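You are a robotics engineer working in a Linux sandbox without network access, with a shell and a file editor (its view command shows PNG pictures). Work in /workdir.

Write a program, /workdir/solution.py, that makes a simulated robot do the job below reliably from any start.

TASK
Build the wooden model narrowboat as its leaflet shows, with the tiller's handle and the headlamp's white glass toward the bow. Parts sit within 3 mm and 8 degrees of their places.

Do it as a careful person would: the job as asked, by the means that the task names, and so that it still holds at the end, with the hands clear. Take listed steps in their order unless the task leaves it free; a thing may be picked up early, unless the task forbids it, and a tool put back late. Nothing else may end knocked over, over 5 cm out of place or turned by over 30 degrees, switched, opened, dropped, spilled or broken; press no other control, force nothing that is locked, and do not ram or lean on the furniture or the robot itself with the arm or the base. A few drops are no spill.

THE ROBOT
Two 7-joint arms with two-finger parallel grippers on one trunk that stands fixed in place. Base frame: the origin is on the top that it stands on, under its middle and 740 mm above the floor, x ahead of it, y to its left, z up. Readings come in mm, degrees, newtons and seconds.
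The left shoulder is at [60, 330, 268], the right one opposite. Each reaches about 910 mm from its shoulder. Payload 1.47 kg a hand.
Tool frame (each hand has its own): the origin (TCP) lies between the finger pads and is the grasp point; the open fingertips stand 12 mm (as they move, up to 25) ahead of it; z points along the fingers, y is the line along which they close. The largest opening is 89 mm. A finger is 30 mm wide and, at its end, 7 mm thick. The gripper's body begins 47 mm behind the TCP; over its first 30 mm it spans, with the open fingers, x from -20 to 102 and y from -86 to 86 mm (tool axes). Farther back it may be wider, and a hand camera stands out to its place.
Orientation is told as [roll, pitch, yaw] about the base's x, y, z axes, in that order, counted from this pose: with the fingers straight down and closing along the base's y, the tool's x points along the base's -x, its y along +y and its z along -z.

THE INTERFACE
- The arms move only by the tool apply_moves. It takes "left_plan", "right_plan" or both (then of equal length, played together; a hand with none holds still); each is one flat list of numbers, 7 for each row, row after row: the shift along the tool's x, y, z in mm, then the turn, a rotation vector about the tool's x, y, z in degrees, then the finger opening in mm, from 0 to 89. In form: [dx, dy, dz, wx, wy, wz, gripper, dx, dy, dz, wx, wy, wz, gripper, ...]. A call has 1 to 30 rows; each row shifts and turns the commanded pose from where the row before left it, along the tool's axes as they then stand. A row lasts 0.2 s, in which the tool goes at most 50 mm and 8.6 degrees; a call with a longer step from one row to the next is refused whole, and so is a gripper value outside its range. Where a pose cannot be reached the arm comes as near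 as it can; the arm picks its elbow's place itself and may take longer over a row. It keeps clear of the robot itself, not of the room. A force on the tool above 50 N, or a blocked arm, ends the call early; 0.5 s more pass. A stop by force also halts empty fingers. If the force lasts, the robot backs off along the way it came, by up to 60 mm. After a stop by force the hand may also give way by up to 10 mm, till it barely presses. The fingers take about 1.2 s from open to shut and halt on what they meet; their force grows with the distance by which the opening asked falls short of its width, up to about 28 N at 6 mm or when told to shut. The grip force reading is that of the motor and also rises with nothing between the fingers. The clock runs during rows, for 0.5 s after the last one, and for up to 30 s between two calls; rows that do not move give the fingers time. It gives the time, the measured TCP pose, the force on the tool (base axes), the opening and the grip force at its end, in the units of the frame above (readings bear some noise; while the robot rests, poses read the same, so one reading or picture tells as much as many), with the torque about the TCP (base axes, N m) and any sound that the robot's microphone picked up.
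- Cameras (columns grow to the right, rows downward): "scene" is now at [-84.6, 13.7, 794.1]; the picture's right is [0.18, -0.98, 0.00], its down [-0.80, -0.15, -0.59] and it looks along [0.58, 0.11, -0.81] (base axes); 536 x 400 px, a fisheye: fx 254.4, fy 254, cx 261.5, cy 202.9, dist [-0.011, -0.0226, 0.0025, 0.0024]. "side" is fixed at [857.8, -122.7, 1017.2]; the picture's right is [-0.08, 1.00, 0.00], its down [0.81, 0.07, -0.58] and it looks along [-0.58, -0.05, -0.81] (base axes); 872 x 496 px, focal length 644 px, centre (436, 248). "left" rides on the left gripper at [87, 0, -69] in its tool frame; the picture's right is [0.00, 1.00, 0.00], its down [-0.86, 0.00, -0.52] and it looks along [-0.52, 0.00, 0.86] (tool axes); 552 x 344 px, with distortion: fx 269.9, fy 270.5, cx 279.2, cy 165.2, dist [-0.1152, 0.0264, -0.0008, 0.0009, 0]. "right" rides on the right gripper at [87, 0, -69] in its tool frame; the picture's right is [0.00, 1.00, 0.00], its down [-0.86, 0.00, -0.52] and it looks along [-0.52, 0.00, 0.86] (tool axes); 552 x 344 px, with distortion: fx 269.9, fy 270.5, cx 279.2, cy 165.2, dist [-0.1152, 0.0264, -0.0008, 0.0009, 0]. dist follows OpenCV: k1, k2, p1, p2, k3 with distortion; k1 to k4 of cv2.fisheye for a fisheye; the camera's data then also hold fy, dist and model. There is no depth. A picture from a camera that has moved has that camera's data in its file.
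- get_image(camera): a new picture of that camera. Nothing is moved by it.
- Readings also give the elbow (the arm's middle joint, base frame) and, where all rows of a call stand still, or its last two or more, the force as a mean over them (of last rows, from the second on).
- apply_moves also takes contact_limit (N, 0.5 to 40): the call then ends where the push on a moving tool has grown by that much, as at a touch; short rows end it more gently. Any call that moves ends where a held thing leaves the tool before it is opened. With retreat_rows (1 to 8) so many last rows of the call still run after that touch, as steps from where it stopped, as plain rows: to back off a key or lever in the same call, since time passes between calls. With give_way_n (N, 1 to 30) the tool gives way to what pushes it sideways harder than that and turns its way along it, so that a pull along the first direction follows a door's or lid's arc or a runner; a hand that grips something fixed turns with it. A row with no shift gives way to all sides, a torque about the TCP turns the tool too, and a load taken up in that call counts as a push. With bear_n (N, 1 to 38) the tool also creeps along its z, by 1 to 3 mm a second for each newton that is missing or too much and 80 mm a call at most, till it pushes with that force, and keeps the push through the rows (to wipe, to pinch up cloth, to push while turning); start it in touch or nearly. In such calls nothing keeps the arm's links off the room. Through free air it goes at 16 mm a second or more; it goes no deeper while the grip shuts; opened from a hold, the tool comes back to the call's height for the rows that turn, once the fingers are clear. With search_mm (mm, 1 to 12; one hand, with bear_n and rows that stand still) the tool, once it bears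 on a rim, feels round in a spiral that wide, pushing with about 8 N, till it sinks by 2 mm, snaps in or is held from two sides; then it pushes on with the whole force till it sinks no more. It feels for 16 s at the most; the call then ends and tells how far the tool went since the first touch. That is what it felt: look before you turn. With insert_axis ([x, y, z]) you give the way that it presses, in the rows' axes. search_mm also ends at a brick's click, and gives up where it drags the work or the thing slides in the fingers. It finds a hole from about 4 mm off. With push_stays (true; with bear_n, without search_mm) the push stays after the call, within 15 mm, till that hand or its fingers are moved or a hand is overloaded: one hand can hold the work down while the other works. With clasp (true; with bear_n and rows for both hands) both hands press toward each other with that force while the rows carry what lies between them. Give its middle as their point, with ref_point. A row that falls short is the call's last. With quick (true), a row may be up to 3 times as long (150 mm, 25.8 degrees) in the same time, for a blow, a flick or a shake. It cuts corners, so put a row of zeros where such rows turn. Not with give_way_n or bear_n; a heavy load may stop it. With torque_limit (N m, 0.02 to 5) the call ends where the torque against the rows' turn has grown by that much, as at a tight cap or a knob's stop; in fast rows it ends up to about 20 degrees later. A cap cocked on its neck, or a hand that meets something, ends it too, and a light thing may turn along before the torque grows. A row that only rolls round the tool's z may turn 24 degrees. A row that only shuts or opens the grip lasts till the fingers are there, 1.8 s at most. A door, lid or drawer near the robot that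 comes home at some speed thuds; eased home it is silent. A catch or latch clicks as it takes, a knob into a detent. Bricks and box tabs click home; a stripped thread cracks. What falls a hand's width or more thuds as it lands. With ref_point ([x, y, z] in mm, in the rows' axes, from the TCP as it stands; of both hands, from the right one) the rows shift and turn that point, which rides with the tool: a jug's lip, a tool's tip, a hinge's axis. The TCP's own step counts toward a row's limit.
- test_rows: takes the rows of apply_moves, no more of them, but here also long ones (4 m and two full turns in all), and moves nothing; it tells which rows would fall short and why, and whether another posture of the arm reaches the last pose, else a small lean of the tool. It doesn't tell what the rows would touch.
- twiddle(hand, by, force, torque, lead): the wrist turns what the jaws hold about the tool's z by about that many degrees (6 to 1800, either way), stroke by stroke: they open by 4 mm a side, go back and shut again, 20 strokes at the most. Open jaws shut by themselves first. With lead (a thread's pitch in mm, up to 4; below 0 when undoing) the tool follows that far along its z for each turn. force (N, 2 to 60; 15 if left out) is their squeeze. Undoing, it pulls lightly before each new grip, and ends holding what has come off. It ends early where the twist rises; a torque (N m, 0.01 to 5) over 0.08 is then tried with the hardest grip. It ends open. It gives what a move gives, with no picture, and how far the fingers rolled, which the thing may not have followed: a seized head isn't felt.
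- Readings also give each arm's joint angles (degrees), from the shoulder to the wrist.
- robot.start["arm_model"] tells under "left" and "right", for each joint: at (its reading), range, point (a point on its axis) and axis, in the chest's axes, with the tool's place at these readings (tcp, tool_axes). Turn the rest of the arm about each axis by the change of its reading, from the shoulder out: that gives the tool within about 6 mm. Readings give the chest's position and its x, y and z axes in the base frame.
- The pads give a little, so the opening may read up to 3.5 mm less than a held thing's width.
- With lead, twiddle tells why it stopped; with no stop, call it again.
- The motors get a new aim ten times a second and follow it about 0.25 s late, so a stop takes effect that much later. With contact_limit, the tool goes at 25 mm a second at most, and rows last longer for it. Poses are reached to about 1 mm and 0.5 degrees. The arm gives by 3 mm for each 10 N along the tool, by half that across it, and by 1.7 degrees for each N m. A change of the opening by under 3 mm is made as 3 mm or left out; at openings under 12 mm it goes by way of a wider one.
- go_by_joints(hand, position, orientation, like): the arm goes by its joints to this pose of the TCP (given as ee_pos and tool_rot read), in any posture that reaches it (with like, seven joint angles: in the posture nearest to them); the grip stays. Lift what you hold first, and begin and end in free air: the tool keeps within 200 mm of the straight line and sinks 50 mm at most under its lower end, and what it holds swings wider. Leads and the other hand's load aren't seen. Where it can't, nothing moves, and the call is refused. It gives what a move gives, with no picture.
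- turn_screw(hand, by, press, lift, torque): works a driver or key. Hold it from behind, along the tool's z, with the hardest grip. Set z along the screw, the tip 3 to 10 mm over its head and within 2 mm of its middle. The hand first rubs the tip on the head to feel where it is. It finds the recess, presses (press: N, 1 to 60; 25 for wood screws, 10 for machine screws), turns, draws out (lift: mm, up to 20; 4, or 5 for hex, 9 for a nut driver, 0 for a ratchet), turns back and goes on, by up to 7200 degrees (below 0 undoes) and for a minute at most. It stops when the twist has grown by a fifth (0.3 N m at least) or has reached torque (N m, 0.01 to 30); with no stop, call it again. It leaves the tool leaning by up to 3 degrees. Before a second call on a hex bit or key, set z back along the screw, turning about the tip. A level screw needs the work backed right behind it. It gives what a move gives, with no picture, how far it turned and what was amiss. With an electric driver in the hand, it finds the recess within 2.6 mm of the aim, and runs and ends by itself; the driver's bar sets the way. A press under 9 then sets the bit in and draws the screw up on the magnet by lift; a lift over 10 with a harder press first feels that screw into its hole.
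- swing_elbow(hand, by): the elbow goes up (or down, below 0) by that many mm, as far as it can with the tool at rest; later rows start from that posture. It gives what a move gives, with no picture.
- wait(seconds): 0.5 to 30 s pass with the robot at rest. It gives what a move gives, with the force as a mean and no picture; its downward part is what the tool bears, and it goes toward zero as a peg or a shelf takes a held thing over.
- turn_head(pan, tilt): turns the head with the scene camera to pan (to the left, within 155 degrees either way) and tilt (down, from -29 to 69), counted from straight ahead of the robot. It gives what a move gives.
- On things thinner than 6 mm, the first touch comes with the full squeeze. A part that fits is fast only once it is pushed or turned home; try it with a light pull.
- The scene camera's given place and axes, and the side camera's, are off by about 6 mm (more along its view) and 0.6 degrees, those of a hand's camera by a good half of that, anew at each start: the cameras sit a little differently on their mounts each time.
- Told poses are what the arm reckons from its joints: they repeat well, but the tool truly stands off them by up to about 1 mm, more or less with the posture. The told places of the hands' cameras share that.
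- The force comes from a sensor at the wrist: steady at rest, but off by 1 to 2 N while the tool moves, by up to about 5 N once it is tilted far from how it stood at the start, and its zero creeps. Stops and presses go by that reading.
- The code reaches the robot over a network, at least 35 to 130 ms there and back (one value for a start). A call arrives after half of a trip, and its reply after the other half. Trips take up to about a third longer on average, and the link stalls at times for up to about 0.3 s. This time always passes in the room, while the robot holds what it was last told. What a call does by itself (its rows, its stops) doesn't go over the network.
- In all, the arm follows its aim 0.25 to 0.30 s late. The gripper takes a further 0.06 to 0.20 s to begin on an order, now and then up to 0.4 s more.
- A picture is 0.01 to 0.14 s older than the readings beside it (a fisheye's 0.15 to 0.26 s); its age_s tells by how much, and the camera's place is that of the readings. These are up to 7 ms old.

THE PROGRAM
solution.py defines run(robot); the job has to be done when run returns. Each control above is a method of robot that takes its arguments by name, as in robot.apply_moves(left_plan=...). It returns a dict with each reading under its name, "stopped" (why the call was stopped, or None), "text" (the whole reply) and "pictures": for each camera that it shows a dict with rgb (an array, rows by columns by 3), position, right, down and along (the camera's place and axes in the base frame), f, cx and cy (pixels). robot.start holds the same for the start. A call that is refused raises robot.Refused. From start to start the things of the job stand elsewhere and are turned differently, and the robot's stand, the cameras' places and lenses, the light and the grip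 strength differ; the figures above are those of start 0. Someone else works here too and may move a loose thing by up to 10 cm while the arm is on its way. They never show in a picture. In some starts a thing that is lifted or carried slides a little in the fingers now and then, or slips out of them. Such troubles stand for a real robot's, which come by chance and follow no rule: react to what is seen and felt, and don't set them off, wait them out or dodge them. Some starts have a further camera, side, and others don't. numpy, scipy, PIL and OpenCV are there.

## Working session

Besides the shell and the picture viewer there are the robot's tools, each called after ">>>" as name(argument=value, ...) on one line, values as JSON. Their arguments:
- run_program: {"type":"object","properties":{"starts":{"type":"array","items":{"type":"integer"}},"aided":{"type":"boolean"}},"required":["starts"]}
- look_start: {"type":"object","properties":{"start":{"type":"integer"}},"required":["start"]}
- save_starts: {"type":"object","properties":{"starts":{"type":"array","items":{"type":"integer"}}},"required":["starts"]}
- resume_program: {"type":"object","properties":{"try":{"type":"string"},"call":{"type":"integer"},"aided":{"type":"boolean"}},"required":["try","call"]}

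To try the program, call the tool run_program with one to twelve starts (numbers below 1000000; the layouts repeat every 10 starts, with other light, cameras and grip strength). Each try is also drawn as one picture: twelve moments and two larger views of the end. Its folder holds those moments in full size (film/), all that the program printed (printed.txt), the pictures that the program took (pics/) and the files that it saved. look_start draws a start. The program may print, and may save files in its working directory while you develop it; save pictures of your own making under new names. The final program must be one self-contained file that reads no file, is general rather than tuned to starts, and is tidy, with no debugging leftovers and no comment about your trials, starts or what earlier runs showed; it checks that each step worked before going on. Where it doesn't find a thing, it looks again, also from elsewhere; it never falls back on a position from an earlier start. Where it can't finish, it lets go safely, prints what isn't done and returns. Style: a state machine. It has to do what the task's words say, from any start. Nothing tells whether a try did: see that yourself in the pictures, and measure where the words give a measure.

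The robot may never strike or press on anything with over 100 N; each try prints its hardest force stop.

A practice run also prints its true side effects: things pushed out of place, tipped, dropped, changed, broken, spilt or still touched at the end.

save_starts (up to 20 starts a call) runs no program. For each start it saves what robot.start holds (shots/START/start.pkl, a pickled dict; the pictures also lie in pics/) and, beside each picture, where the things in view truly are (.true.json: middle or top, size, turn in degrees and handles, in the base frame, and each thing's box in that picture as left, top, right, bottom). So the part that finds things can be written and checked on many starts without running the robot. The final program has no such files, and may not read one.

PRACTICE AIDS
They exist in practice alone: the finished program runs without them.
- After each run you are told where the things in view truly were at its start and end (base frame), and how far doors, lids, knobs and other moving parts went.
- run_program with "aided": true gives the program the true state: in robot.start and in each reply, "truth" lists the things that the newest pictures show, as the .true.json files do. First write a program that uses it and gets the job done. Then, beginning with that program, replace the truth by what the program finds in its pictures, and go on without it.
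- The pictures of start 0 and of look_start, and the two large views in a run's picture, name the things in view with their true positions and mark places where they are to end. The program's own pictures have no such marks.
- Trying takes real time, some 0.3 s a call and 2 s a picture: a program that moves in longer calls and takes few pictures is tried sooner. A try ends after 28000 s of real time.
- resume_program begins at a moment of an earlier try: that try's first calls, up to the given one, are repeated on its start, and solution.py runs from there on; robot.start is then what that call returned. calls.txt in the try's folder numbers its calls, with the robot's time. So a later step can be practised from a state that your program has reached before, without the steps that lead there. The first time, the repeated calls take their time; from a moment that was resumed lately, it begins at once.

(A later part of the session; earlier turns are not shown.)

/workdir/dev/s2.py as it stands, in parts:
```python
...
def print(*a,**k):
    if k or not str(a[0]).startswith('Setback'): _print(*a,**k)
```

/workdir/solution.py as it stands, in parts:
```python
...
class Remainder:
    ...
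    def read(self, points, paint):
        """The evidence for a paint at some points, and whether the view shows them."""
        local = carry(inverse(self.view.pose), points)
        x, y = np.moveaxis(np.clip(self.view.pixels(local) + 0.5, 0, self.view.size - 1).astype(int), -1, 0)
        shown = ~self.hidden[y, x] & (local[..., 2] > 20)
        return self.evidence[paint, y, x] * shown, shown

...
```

>>> run_program(starts=[60410,771,38152,506983,12094,849215,6636,274057,91878,433129])

```text
start 60410: the program ran to its end; ended at 1380 s after 742 calls; force stops 0; side effects: none; picture: runs/054_start60410/film.png
truly, at the start (base frame, mm): model hull middle [210.0, -70.0, 26.0], turned -77.0 degrees; red cabin middle [381.0, 282.0, 21.0], turned 128.0 degrees; blue cabin middle [366.0, 375.0, 17.0], turned -8.0 degrees; green cabin middle [193.0, 228.0, 21.0], turned 97.0 degrees; cabin roof middle [368.0, -77.0, 21.0], turned -82.0 degrees; model chimney middle [424.0, -538.0, 7.0], turned 30.0 degrees; model water can middle [137.0, -500.0, 10.0], turned 63.0 degrees; mushroom vent middle [375.0, -241.0, 12.0], turned -156.0 degrees; mushroom vent middle [515.0, -353.0, 12.0], turned 147.0 degrees; model life ring middle [177.0, -457.0, 5.0], turned 163.0 degrees; model tiller middle [381.0, -346.0, 6.0], turned 152.0 degrees; bow board middle [257.0, -500.0, 32.0], turned -91.0 degrees; model headlamp middle [171.0, -315.0, 18.0], turned -96.0 degrees; model boat leaflet middle [535.0, -63.0, 133.0], turned -91.0 degrees; roof rest middle [368.0, -77.0, 6.0], turned -82.0 degrees; large orange fuse middle [674.0, -315.0, 23.0], turned -90.0 degrees
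truly, at the end (base frame, mm): model hull middle [210.0, -70.0, 26.0], turned -77.0 degrees; red cabin middle [187.0, 33.0, 63.0], turned 103.0 degrees; blue cabin middle [200.0, -27.0, 59.0], turned 103.0 degrees; green cabin middle [220.0, -110.0, 63.0], turned 103.0 degrees; cabin roof middle [206.0, -50.0, 85.0], turned -77.0 degrees; model chimney middle [182.0, 55.0, 98.0], turned -23.0 degrees; model water can middle [194.0, 4.0, 93.0], turned -7.0 degrees; mushroom vent middle [229.0, -149.0, 88.0], turned -119.0 degrees; mushroom vent middle [203.0, -35.0, 88.0], turned -132.0 degrees; model life ring middle [212.0, -76.0, 89.0], turned -148.0 degrees; model tiller middle [175.0, 87.0, 63.0], turned -77.0 degrees; bow board middle [238.0, -192.0, 58.0], turned 103.0 degrees; model headlamp middle [247.0, -228.0, 51.0], turned -77.0 degrees
The narrowboat is built.

start 771: the program ran to its end; ended at 1763 s after 929 calls; force stops 0; side effects: none; picture: runs/054_start771/film.png
truly, at the start (base frame, mm): model hull middle [205.0, 80.0, 26.0], turned -90.0 degrees; red cabin middle [408.0, 454.0, 21.0], turned -66.0 degrees; blue cabin middle [282.0, 543.0, 17.0], turned -70.0 degrees; green cabin middle [229.0, 377.0, 21.0], turned -15.0 degrees; cabin roof middle [322.0, 109.0, 21.0], turned 87.0 degrees; model chimney middle [97.0, -151.0, 7.0], turned 116.0 degrees; model water can middle [322.0, -56.0, 10.0], turned -78.0 degrees; mushroom vent middle [372.0, -215.0, 12.0], turned -169.0 degrees; mushroom vent middle [58.0, -229.0, 12.0], turned -53.0 degrees; model life ring middle [330.0, -410.0, 5.0], turned 158.0 degrees; model tiller middle [367.0, -281.0, 6.0], turned 168.0 degrees; bow board middle [207.0, -379.0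, 32.0], turned -92.0 degrees; model headlamp middle [110.0, -41.0, 18.0], turned 164.0 degrees; black relay middle [570.0, -220.0, 26.0], turned 0.0 degrees; model boat leaflet middle [489.0, 127.0, 133.0], turned -92.0 degrees; grey relay middle [570.0, -310.0, 26.0], turned 0.0 degrees
truly, at the end (base frame, mm): model hull middle [205.0, 80.0, 26.0], turned -90.0 degrees; red cabin middle [205.0, 185.0, 63.0], turned -90.0 degrees; blue cabin middle [205.0, 124.0, 59.0], turned -90.0 degrees; green cabin middle [206.0, 39.0, 63.0], turned -90.0 degrees; cabin roof middle [205.0, 100.0, 85.0], turned -90.0 degrees; model chimney middle [205.0, 208.0, 98.0], turned 54.0 degrees; model water can middle [205.0, 156.0, 93.0], turned -36.0 degrees; mushroom vent middle [205.0, 116.0, 88.0], turned -117.0 degrees; mushroom vent middle [206.0, -1.0, 88.0], turned -132.0 degrees; model life ring middle [205.0, 73.0, 89.0], turned -125.0 degrees; model tiller middle [205.0, 242.0, 63.0], turned -90.0 degrees; bow board middle [205.0, -45.0, 58.0], turned 90.0 degrees; model headlamp middle [205.0, -82.0, 51.0], turned -90.0 degrees
Setback in GRASP: the right hand was stopped as it rose: stopped in row 5 (right hand): the held thing left the tool; the commanded pose is now the measured one
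Setback in CARRY: the right arm was stopped on its way: stopped in row 1 (right hand): the held thing left the tool; the commanded pose is now the measured one
The narrowboat is built.

start 38152: the program ran to its end; ended at 1521 s after 844 calls; force stops 0; side effects: none; picture: runs/054_start38152/film.png
truly, at the start (base frame, mm): model hull middle [264.0, -89.0, 26.0], turned -91.0 degrees; red cabin middle [445.0, 209.0, 21.0], turned -177.0 degrees; blue cabin middle [117.0, -11.0, 17.0], turned -24.0 degrees; green cabin middle [212.0, 222.0, 21.0], turned -92.0 degrees; cabin roof middle [376.0, -31.0, 21.0], turned -86.0 degrees; model chimney middle [104.0, -197.0, 7.0], turned -145.0 degrees; model water can middle [345.0, -296.0, 10.0], turned -167.0 degrees; mushroom vent middle [159.0, -467.0, 12.0], turned -51.0 degrees; mushroom vent middle [174.0, -398.0, 12.0], turned 112.0 degrees; model life ring middle [420.0, -318.0, 5.0], turned -89.0 degrees; model tiller middle [265.0, -587.0, 6.0], turned 173.0 degrees; bow board middle [255.0, -503.0, 32.0], turned -90.0 degrees; model headlamp middle [123.0, -568.0, 18.0], turned 8.0 degrees; model boat leaflet middle [543.0, -50.0, 133.0], turned -91.0 degrees; roof rest middle [376.0, -31.0, 6.0], turned -86.0 degrees
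truly, at the end (base frame, mm): model hull middle [264.0, -89.0, 26.0], turned -91.0 degrees; red cabin middle [266.0, 16.0, 63.0], turned -91.0 degrees; blue cabin middle [265.0, -45.0, 59.0], turned -90.0 degrees; green cabin middle [264.0, -130.0, 63.0], turned -91.0 degrees; cabin roof middle [265.0, -69.0, 85.0], turned -91.0 degrees; model chimney middle [266.0, 39.0, 98.0], turned 50.0 degrees; model water can middle [266.0, -14.0, 93.0], turned -142.0 degrees; mushroom vent middle [265.0, -54.0, 88.0], turned 44.0 degrees; mushroom vent middle [264.0, -171.0, 88.0], turned 66.0 degrees; model life ring middle [266.0, -97.0, 89.0], turned 180.0 degrees; model tiller middle [266.0, 73.0, 63.0], turned -91.0 degrees; bow board middle [263.0, -214.0, 58.0], turned 89.0 degrees; model headlamp middle [262.0, -251.0, 51.0], turned -91.0 degrees
Setback in CARRY: the right arm was stopped on its way: stopped in row 6 (right hand): the held thing left the tool; the commanded pose is now the measured one
The narrowboat is built.

start 506983: the program ran to its end; ended at 1583 s after 857 calls; force stops 0; side effects: none; picture: runs/054_start506983/film.png
truly, at the start (base frame, mm): model hull middle [245.0, 16.0, 26.0], turned -90.0 degrees; red cabin middle [104.0, 174.0, 21.0], turned -101.0 degrees; blue cabin middle [394.0, 355.0, 17.0], turned 5.0 degrees; green cabin middle [518.0, 343.0, 21.0], turned -83.0 degrees; cabin roof middle [357.0, 16.0, 21.0], turned -85.0 degrees; model chimney middle [126.0, 91.0, 7.0], turned -35.0 degrees; model water can middle [459.0, -222.0, 10.0], turned -149.0 degrees; mushroom vent middle [421.0, -265.0, 12.0], turned -6.0 degrees; mushroom vent middle [388.0, -147.0, 12.0], turned 55.0 degrees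; model life ring middle [182.0, -284.0, 5.0], turned -169.0 degrees; model tiller middle [348.0, -187.0, 6.0], turned -154.0 degrees; bow board middle [255.0, -403.0, 32.0], turned -90.0 degrees; model headlamp middle [83.0, -133.0, 18.0], turned 80.0 degrees; model boat leaflet middle [526.0, 38.0, 133.0], turned -92.0 degrees; peg board middle [290.0, -325.0, 8.0], turned -90.0 degrees; black relay middle [620.0, -270.0, 26.0], turned 0.0 degrees
truly, at the end (base frame, mm): model hull middle [245.0, 16.0, 26.0], turned -90.0 degrees; red cabin middle [244.0, 121.0, 63.0], turned 90.0 degrees; blue cabin middle [245.0, 60.0, 59.0], turned -90.0 degrees; green cabin middle [245.0, -25.0, 63.0], turned 90.0 degrees; cabin roof middle [244.0, 36.0, 85.0], turned -90.0 degrees; model chimney middle [243.0, 144.0, 98.0], turned 69.0 degrees; model water can middle [243.0, 92.0, 93.0], turned -38.0 degrees; mushroom vent middle [244.0, 51.0, 88.0], turned 56.0 degrees; mushroom vent middle [244.0, -65.0, 88.0], turned -125.0 degrees; model life ring middle [244.0, 9.0, 89.0], turned -151.0 degrees; model tiller middle [244.0, 178.0, 63.0], turned -89.0 degrees; bow board middle [246.0, -109.0, 58.0], turned -89.0 degrees; model headlamp middle [246.0, -146.0, 51.0], turned -89.0 degrees
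Setback in GRASP: the tiller is not seen between the fingers
The narrowboat is built.

start 12094: the program ran to its end; ended at 1350 s after 756 calls; force stops 0; side effects: none; picture: runs/054_start12094/film.png
truly, at the start (base frame, mm): model hull middle [256.0, 29.0, 26.0], turned -90.0 degrees; red cabin middle [481.0, 340.0, 21.0], turned 77.0 degrees; blue cabin middle [283.0, 466.0, 17.0], turned 102.0 degrees; green cabin middle [253.0, 339.0, 21.0], turned 158.0 degrees; cabin roof middle [389.0, 68.0, 21.0], turned -86.0 degrees; model chimney middle [99.0, -64.0, 7.0], turned 63.0 degrees; model water can middle [408.0, -383.0, 10.0], turned -41.0 degrees; mushroom vent middle [135.0, -9.0, 12.0], turned -157.0 degrees; mushroom vent middle [387.0, -144.0, 12.0], turned 20.0 degrees; model life ring middle [310.0, -328.0, 5.0], turned 50.0 degrees; model tiller middle [460.0, -235.0, 6.0], turned 176.0 degrees; bow board middle [162.0, -416.0, 32.0], turned -104.0 degrees; model headlamp middle [382.0, -215.0, 18.0], turned -153.0 degrees; model boat leaflet middle [547.0, 44.0, 133.0], turned -90.0 degrees; roof rest middle [389.0, 68.0, 6.0], turned -86.0 degrees; peg board middle [214.0, -348.0, 8.0], turned -104.0 degrees
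truly, at the end (base frame, mm): model hull middle [256.0, 29.0, 26.0], turned -90.0 degrees; red cabin middle [256.0, 134.0, 63.0], turned 90.0 degrees; blue cabin middle [256.0, 73.0, 59.0], turned 90.0 degrees; green cabin middle [256.0, -13.0, 63.0], turned 90.0 degrees; cabin roof middle [256.0, 49.0, 85.0], turned -90.0 degrees; model chimney middle [256.0, 156.0, 98.0], turned 58.0 degrees; model water can middle [256.0, 104.0, 93.0], turned -33.0 degrees; mushroom vent middle [256.0, -53.0, 88.0], turned 179.0 degrees; mushroom vent middle [256.0, 64.0, 88.0], turned 56.0 degrees; model life ring middle [256.0, 21.0, 89.0], turned 91.0 degrees; model tiller middle [257.0, 190.0, 63.0], turned -90.0 degrees; bow board middle [256.0, -96.0, 58.0], turned -90.0 degrees; model headlamp middle [256.0, -133.0, 51.0], turned -90.0 degrees
The narrowboat is built.

start 849215: the program ran to its end; ended at 1346 s after 774 calls; force stops 0; side effects: none; picture: runs/054_start849215/film.png
truly, at the start (base frame, mm): model hull middle [245.0, 113.0, 26.0], turned -93.0 degrees; red cabin middle [405.0, 516.0, 21.0], turned 45.0 degrees; blue cabin middle [354.0, 367.0, 17.0], turned -3.0 degrees; green cabin middle [204.0, 464.0, 21.0], turned -147.0 degrees; cabin roof middle [379.0, 137.0, 21.0], turned -87.0 degrees; model chimney middle [438.0, -181.0, 7.0], turned -54.0 degrees; model water can middle [84.0, -128.0, 10.0], turned 81.0 degrees; mushroom vent middle [497.0, -288.0, 12.0], turned 9.0 degrees; model life ring middle [241.0, -182.0, 21.0], turned -177.0 degrees; model tiller middle [522.0, -153.0, 6.0], turned 47.0 degrees; bow board middle [255.0, -303.0, 32.0], turned -90.0 degrees; model headlamp middle [384.0, -52.0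, 18.0], turned -93.0 degrees; black relay middle [620.0, -170.0, 26.0], turned 0.0 degrees; large orange fuse middle [674.0, -115.0, 23.0], turned -90.0 degrees; large blue fuse middle [674.0, -155.0, 23.0], turned -90.0 degrees; model boat leaflet middle [528.0, 140.0, 133.0], turned -89.0 degrees
truly, at the end (base frame, mm): model hull middle [245.0, 113.0, 26.0], turned -93.0 degrees; red cabin middle [251.0, 219.0, 63.0], turned 87.0 degrees; blue cabin middle [248.0, 157.0, 59.0], turned -93.0 degrees; green cabin middle [243.0, 72.0, 63.0], turned 87.0 degrees; cabin roof middle [246.0, 134.0, 85.0], turned -93.0 degrees; model chimney middle [251.0, 241.0, 98.0], turned 51.0 degrees; model water can middle [249.0, 189.0, 93.0], turned -115.0 degrees; mushroom vent middle [240.0, 33.0, 88.0], turned -168.0 degrees; mushroom vent middle [247.0, 150.0, 88.0], turned 70.0 degrees; model life ring middle [245.0, 106.0, 89.0], turned -95.0 degrees; model tiller middle [254.0, 275.0, 63.0], turned -93.0 degrees; bow board middle [239.0, -12.0, 58.0], turned -93.0 degrees; model headlamp middle [236.0, -49.0, 51.0], turned -93.0 degrees
The narrowboat is built.

start 6636: the program ran to its end; ended at 1206 s after 670 calls; force stops 0; side effects: none; picture: runs/054_start6636/film.png
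truly, at the start (base frame, mm): model hull middle [255.0, -70.0, 26.0], turned -90.0 degrees; red cabin middle [124.0, 88.0, 21.0], turned -46.0 degrees; blue cabin middle [224.0, 403.0, 17.0], turned -101.0 degrees; green cabin middle [275.0, 256.0, 21.0], turned -36.0 degrees; cabin roof middle [369.0, -33.0, 21.0], turned -92.0 degrees; model chimney middle [411.0, -426.0, 7.0], turned 66.0 degrees; model water can middle [523.0, -311.0, 10.0], turned -152.0 degrees; mushroom vent middle [477.0, -459.0, 12.0], turned -146.0 degrees; mushroom vent middle [45.0, -476.0, 12.0], turned 81.0 degrees; model life ring middle [367.0, -444.0, 15.0], turned 85.0 degrees; model tiller middle [403.0, -288.0, 6.0], turned 81.0 degrees; bow board middle [255.0, -503.0, 32.0], turned -90.0 degrees; model headlamp middle [172.0, -461.0, 18.0], turned -152.0 degrees; model boat leaflet middle [531.0, -22.0, 133.0], turned -90.0 degrees; roof rest middle [369.0, -33.0, 6.0], turned -92.0 degrees; peg board middle [290.0, -425.0, 8.0], turned -90.0 degrees
truly, at the end (base frame, mm): model hull middle [255.0, -70.0, 26.0], turned -90.0 degrees; red cabin middle [255.0, 35.0, 63.0], turned -90.0 degrees; blue cabin middle [255.0, -26.0, 59.0], turned 90.0 degrees; green cabin middle [255.0, -112.0, 63.0], turned -90.0 degrees; cabin roof middle [256.0, -51.0, 85.0], turned -90.0 degrees; model chimney middle [256.0, 57.0, 98.0], turned -46.0 degrees; model water can middle [256.0, 5.0, 93.0], turned -34.0 degrees; mushroom vent middle [256.0, -35.0, 88.0], turned -74.0 degrees; mushroom vent middle [256.0, -153.0, 88.0], turned -176.0 degrees; model life ring middle [256.0, -78.0, 89.0], turned -147.0 degrees; model tiller middle [255.0, 92.0, 63.0], turned -90.0 degrees; bow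 board middle [255.0, -195.0, 58.0], turned 90.0 degrees; model headlamp middle [255.0, -232.0, 51.0], turned -91.0 degrees
The narrowboat is built.

start 274057: the program ran to its end; ended at 1599 s after 875 calls; force stops 0; side effects: none; picture: runs/054_start274057/film.png
truly, at the start (base frame, mm): model hull middle [224.0, 27.0, 26.0], turned -93.0 degrees; red cabin middle [462.0, 328.0, 21.0], turned -78.0 degrees; blue cabin middle [465.0, 478.0, 17.0], turned -59.0 degrees; green cabin middle [207.0, 373.0, 21.0], turned 109.0 degrees; cabin roof middle [367.0, 62.0, 21.0], turned -92.0 degrees; model chimney middle [403.0, -146.0, 7.0], turned -126.0 degrees; model water can middle [296.0, -140.0, 10.0], turned 101.0 degrees; mushroom vent middle [494.0, -330.0, 12.0], turned 108.0 degrees; mushroom vent middle [87.0, -160.0, 12.0], turned -63.0 degrees; model life ring middle [396.0, -466.0, 5.0], turned -127.0 degrees; model tiller middle [390.0, -258.0, 6.0], turned 129.0 degrees; bow board middle [229.0, -441.0, 32.0], turned -86.0 degrees; model headlamp middle [475.0, -215.0, 18.0], turned 39.0 degrees; model boat leaflet middle [534.0, 34.0, 133.0], turned -92.0 degrees; roof rest middle [367.0, 62.0, 6.0], turned -92.0 degrees; peg board middle [259.0, -360.0, 8.0], turned -86.0 degrees
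truly, at the end (base frame, mm): model hull middle [224.0, 27.0, 26.0], turned -93.0 degrees; red cabin middle [230.0, 131.0, 63.0], turned 86.0 degrees; blue cabin middle [227.0, 70.0, 59.0], turned -94.0 degrees; green cabin middle [222.0, -15.0, 63.0], turned 86.0 degrees; cabin roof middle [225.0, 46.0, 85.0], turned -93.0 degrees; model chimney middle [231.0, 153.0, 98.0], turned 48.0 degrees; model water can middle [228.0, 101.0, 93.0], turned -111.0 degrees; mushroom vent middle [225.0, 62.0, 88.0], turned -179.0 degrees; mushroom vent middle [218.0, -55.0, 88.0], turned -48.0 degrees; model life ring middle [224.0, 19.0, 89.0], turned -49.0 degrees; model tiller middle [234.0, 188.0, 63.0], turned -93.0 degrees; bow board middle [217.0, -98.0, 58.0], turned 87.0 degrees; model headlamp middle [215.0, -136.0, 51.0], turned -93.0 degrees
Setback in GRASP: the left hand was stopped as it rose: stopped in row 5 (left hand): the held thing left the tool; the commanded pose is now the measured one
Setback in CARRY: the right arm was stopped on its way: stopped in row 6 (right hand): the held thing left the tool; the commanded pose is now the measured one
Setback in CARRY: the right arm was stopped on its way: stopped in row 6 (right hand): the held thing left the tool; the commanded pose is now the measured one
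The narrowboat is built.

start 91878: the program ran to its end; ended at 1802 s after 971 calls; force stops 0; side effects: none; picture: runs/054_start91878/film.png
truly, at the start (base frame, mm): model hull middle [269.0, 189.0, 26.0], turned -89.0 degrees; red cabin middle [63.0, 129.0, 21.0], turned -58.0 degrees; blue cabin middle [343.0, 479.0, 17.0], turned 27.0 degrees; green cabin middle [136.0, 507.0, 21.0], turned 78.0 degrees; cabin roof middle [372.0, 137.0, 21.0], turned -89.0 degrees; model chimney middle [546.0, -305.0, 7.0], turned -52.0 degrees; model water can middle [488.0, -176.0, 10.0], turned 137.0 degrees; mushroom vent middle [406.0, -153.0, 12.0], turned 50.0 degrees; mushroom vent middle [161.0, -283.0, 12.0], turned 82.0 degrees; model life ring middle [184.0, -230.0, 5.0], turned -154.0 degrees; model tiller middle [227.0, -44.0, 6.0], turned -113.0 degrees; bow board middle [257.0, -287.0, 32.0], turned -92.0 degrees; model headlamp middle [88.0, -234.0, 18.0], turned 120.0 degrees; model boat leaflet middle [541.0, 151.0, 133.0], turned -91.0 degrees; roof rest middle [372.0, 137.0, 6.0], turned -89.0 degrees; peg board middle [294.0, -210.0, 8.0], turned -92.0 degrees
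truly, at the end (base frame, mm): model hull middle [269.0, 189.0, 26.0], turned -89.0 degrees; red cabin middle [267.0, 294.0, 63.0], turned -89.0 degrees; blue cabin middle [268.0, 232.0, 59.0], turned -89.0 degrees; green cabin middle [269.0, 148.0, 63.0], turned 91.0 degrees; cabin roof middle [268.0, 208.0, 85.0], turned -89.0 degrees; model chimney middle [266.0, 316.0, 98.0], turned -52.0 degrees; model water can middle [267.0, 264.0, 93.0], turned -49.0 degrees; mushroom vent middle [268.0, 106.0, 88.0], turned -169.0 degrees; mushroom vent middle [267.0, 224.0, 88.0], turned 93.0 degrees; model life ring middle [267.0, 181.0, 89.0], turned 1.0 degrees; model tiller middle [267.0, 350.0, 63.0], turned -90.0 degrees; bow board middle [269.0, 64.0, 58.0], turned -89.0 degrees; model headlamp middle [270.0, 26.0, 51.0], turned -89.0 degrees
Setback in GRASP: the right hand was stopped as it rose: stopped in row 5 (right hand): the held thing left the tool; the commanded pose is now the measured one
Setback in CARRY: the left arm was stopped on its way: stopped in row 8 (left hand): the held thing left the tool; the commanded pose is now the measured one
Setback in CARRY: the left arm was stopped on its way: stopped in row 6 (left hand): the held thing left the tool; the commanded pose is now the measured one
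The narrowboat is built.

start 433129: the program ran to its end; ended at 1859 s after 955 calls; force stops 0; side effects: none; picture: runs/054_start433129/film.png
truly, at the start (base frame, mm): model hull middle [205.0, -20.0, 26.0], turned -90.0 degrees; red cabin middle [246.0, 258.0, 21.0], turned -45.0 degrees; blue cabin middle [76.0, 204.0, 17.0], turned 38.0 degrees; green cabin middle [382.0, 304.0, 21.0], turned -46.0 degrees; cabin roof middle [330.0, -19.0, 21.0], turned -92.0 degrees; model chimney middle [106.0, -80.0, 7.0], turned 135.0 degrees; model water can middle [351.0, -330.0, 10.0], turned -108.0 degrees; mushroom vent middle [384.0, -478.0, 12.0], turned -173.0 degrees; mushroom vent middle [322.0, -267.0, 12.0], turned -142.0 degrees; model life ring middle [289.0, -181.0, 5.0], turned 108.0 degrees; model tiller middle [105.0, -217.0, 6.0], turned 85.0 degrees; bow board middle [179.0, -446.0, 32.0], turned -87.0 degrees; model headlamp middle [376.0, -380.0, 18.0], turned 88.0 degrees; model boat leaflet middle [483.0, -7.0, 133.0], turned -88.0 degrees; roof rest middle [330.0, -19.0, 6.0], turned -92.0 degrees; grey relay middle [570.0, -410.0, 26.0], turned 0.0 degrees
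truly, at the end (base frame, mm): model hull middle [205.0, -20.0, 26.0], turned -90.0 degrees; red cabin middle [205.0, 85.0, 63.0], turned -90.0 degrees; blue cabin middle [205.0, 24.0, 59.0], turned 90.0 degrees; green cabin middle [205.0, -62.0, 63.0], turned -90.0 degrees; cabin roof middle [205.0, -1.0, 85.0], turned -90.0 degrees; model chimney middle [205.0, 107.0, 98.0], turned -32.0 degrees; model water can middle [205.0, 55.0, 93.0], turned -33.0 degrees; mushroom vent middle [204.0, -102.0, 88.0], turned -92.0 degrees; mushroom vent middle [204.0, 15.0, 88.0], turned -147.0 degrees; model life ring middle [205.0, -28.0, 89.0], turned 140.0 degrees; model tiller middle [205.0, 141.0, 63.0], turned -90.0 degrees; bow board middle [205.0, -145.0, 58.0], turned 90.0 degrees; model headlamp middle [205.0, -182.0, 51.0], turned -90.0 degrees
The narrowboat is built.
```

```bash
cd /workdir && cmp solution.py dev/final_v5.py && echo SAME && python -c "import ast;ast.parse(open('solution.py').read());print('parses')" && wc -l solution.py && grep -nE "open\(|pickle|truth|imwrite|imread|\.save\(" solution.py; ls; ls -d */ | head -30
```

```text
SAME
parses
2776 solution.py
build.py
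dev
pics
runs
sheet.py
shots
solution.py
src
start0
v
dev/
pics/
runs/
shots/
src/
start0/
v/
```

```bash
cd /workdir && cat dev/ver.py; find . -maxdepth 2 -name "*054*" | head -20
```

```text
import numpy as np,sys
names='red blue green roof chimney can vent vent ring tiller board lamp'.split()
seats=dict(red=(-105,63),blue=(-44,59),green=(41.5,63),roof=(-19.5,85),chimney=(-127,98),can=(-75,93),ring=(8,89),tiller=(-161.3,63),board=(125,58),lamp=(162.5,51))
def ver(tag,hull,parts):
    hx,hy,hyaw=hull; P=[(n,p) for n,p in zip(names,parts) if p]
    best=None
    for d in np.arange(-.5,.51,.05):   # the yaw is told in whole degrees
        a=np.radians(hyaw+d); u=np.array([np.cos(a),np.sin(a)]); v=np.array([-u[1],u[0]]); errs=[]
        for n,p in P:
            r=np.array(p[:2])-(hx,hy); al,ac=r@u,r@v
            s=seats.get(n) or ((-35 if al<20 else 82),88)
            errs.append(np.linalg.norm([al-s[0],ac,p[2]-s[1]]))
        if best is None or sum(errs)<sum(best): best=errs
    yaw=[abs((p[3]-hyaw+(180 if n in('roof','tiller','lamp') else 90))%(360 if n in('roof','tiller','lamp') else 180)-(180 if n in('roof','tiller','lamp') else 90)) for n,p in P if len(p)>3]
    print(tag,len(P),'parts; worst mm %.1f (%s)'%(max(best),P[int(np.argmax(best))][0]),'worst yaw',max(yaw))
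if __name__=='__main__':
    ver(290,(210,-70,-77),[(186,33,63,103),(200,-28,59,-77),(219,-110,63,103),(205,-50,85,-77),(181,55,98),(192,4,93),(201,-35,88),(228,-149,88),(211,-77,89),(174,88,63,-77),(238,-192,58,103),(246,-229,51,-78)])
    ver(291,(205,80,-90),[(205,185,63,-90),(205,124,59,-90),(205,38,63,-90),(206,100,85,-90),(206,207,98),(206,155,93),(206,115,88),None,(206,72,89),(205,242,63,-91),(205,-45,58,90),(205,-82,51,-91)])
    ver(292,(264,-89,-91),[(265,16,63,89),(264,-45,59,-91),(263,-131,63,-91),(264,-69,85,-90),(264,38,98),(264,-14,93),(264,-53,88),(263,-171,88),(263,-96,89),(266,72,63,-91),(263,-214,58,89),(263,-251,51,-91)])
    ver(293,(245,16,-90),[(244,122,63,90),(244,61,59,-90),(245,-25,63,-89),(245,37,85,-90),(244,144,98),(244,93,93),(245,-64,88),(245,52,88),(245,9,89),(244,178,63,-89),(246,-109,58,-90),(246,-146,51,-90)])
    ver(294,(256,29,-90),[(257,134,63,90),(256,74,59,90),(256,-12,63,90),(256,49,85,-90),(257,157,98),(257,105,93),(256,65,88),(255,-52,88),(256,22,89),(257,191,63,-90),(255,-96,58,-90),(256,-133,51,-90)])
    ver(295,(246,113,-93),[(251,218,63,87),(248,157,59,-93),(244,72,63,-93),(247,134,85,-93),(252,241,98),(249,189,93),(242,32,88),(247,149,88),(245,106,89),(254,275,63,-93),(239,-11,58,-93),(236,-49,51,-93)])
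    ver(296,(255,-71,-90),[(255,34,63,-90),(255,-26,59,90),(255,-113,63,-90),(255,-52,85,-90),(255,56,98),(255,3,93),(255,-37,88),(255,-153,88),(255,-79,89),(255,91,63,-90),(255,-195,58,90),(255,-233,51,-90)])
    ver(297,(224,27,-93),[(230,131,63,87),(227,71,59,-93),(222,-15,63,87),(225,46,85,-93),(231,153,98),(229,101,93),(226,61,88),(220,-55,88),(225,19,89),(233,188,63,-94),(217,-98,58,86),(215,-136,51,-93)])
    ver(298,(268,189,-89),[(266,294,63,-89),(268,233,59,-89),(269,148,63,91),(267,209,85,-89),(266,316,98),(267,264,93),(267,224,88),(269,107,88),(267,181,89),(265,351,63,-89),(270,64,58,-89),(270,26,51,-89)])
    ver(299,(205,-20,-90),[(205,85,63,-90),(205,24,59,90),(205,-62,63,-90),(205,-1,85,-90),(205,106,98),(205,54,93),(205,15,88),(205,-103,88),(205,-29,89),(205,141,63,-90),(205,-145,58,90),(205,-182,51,-90)])
./runs/054_start849215
./runs/054_start6636
./runs/054_start771
./runs/054_start433129
./runs/054_start38152
./runs/054_start91878
./runs/054_start12094
./runs/054_start274057
./runs/054_start506983
./runs/054_start60410
```

```bash
cd /workdir && ls runs/054_start60410 runs/054_start60410/film; for d in runs/054_*; do echo "== $d"; cat $d/printed.txt | tail -12; done
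```

```text
runs/054_start60410:
calls.txt
film
film.png
pics
printed.txt
solution.py

runs/054_start60410/film:
00_0s.png
01_43s.png
02_78s.png
03_116s.png
04_174s.png
05_292s.png
06_492s.png
07_679s.png
08_883s.png
09_1033s.png
10_1208s.png
11_1380s.png
== runs/054_start12094
The narrowboat is built.
== runs/054_start274057
Setback in GRASP: the left hand was stopped as it rose: stopped in row 5 (left hand): the held thing left the tool; the commanded pose is now the measured one
Setback in CARRY: the right arm was stopped on its way: stopped in row 6 (right hand): the held thing left the tool; the commanded pose is now the measured one
Setback in CARRY: the right arm was stopped on its way: stopped in row 6 (right hand): the held thing left the tool; the commanded pose is now the measured one
The narrowboat is built.
== runs/054_start38152
Setback in CARRY: the right arm was stopped on its way: stopped in row 6 (right hand): the held thing left the tool; the commanded pose is now the measured one
The narrowboat is built.
== runs/054_start433129
The narrowboat is built.
== runs/054_start506983
Setback in GRASP: the tiller is not seen between the fingers
The narrowboat is built.
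== runs/054_start60410
The narrowboat is built.
== runs/054_start6636
The narrowboat is built.
== runs/054_start771
Setback in GRASP: the right hand was stopped as it rose: stopped in row 5 (right hand): the held thing left the tool; the commanded pose is now the measured one
Setback in CARRY: the right arm was stopped on its way: stopped in row 1 (right hand): the held thing left the tool; the commanded pose is now the measured one
The narrowboat is built.
== runs/054_start849215
The narrowboat is built.
== runs/054_start91878
Setback in GRASP: the right hand was stopped as it rose: stopped in row 5 (right hand): the held thing left the tool; the commanded pose is now the measured one
Setback in CARRY: the left arm was stopped on its way: stopped in row 8 (left hand): the held thing left the tool; the commanded pose is now the measured one
Setback in CARRY: the left arm was stopped on its way: stopped in row 6 (left hand): the held thing left the tool; the commanded pose is now the measured one
The narrowboat is built.
```

```bash
cd /workdir && for d in runs/054_*; do cmp solution.py $d/solution.py && echo "same $d"; done
```

```text
same runs/054_start12094
same runs/054_start274057
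same runs/054_start38152
same runs/054_start433129
same runs/054_start506983
same runs/054_start60410
same runs/054_start6636
same runs/054_start771
same runs/054_start849215
same runs/054_start91878
```

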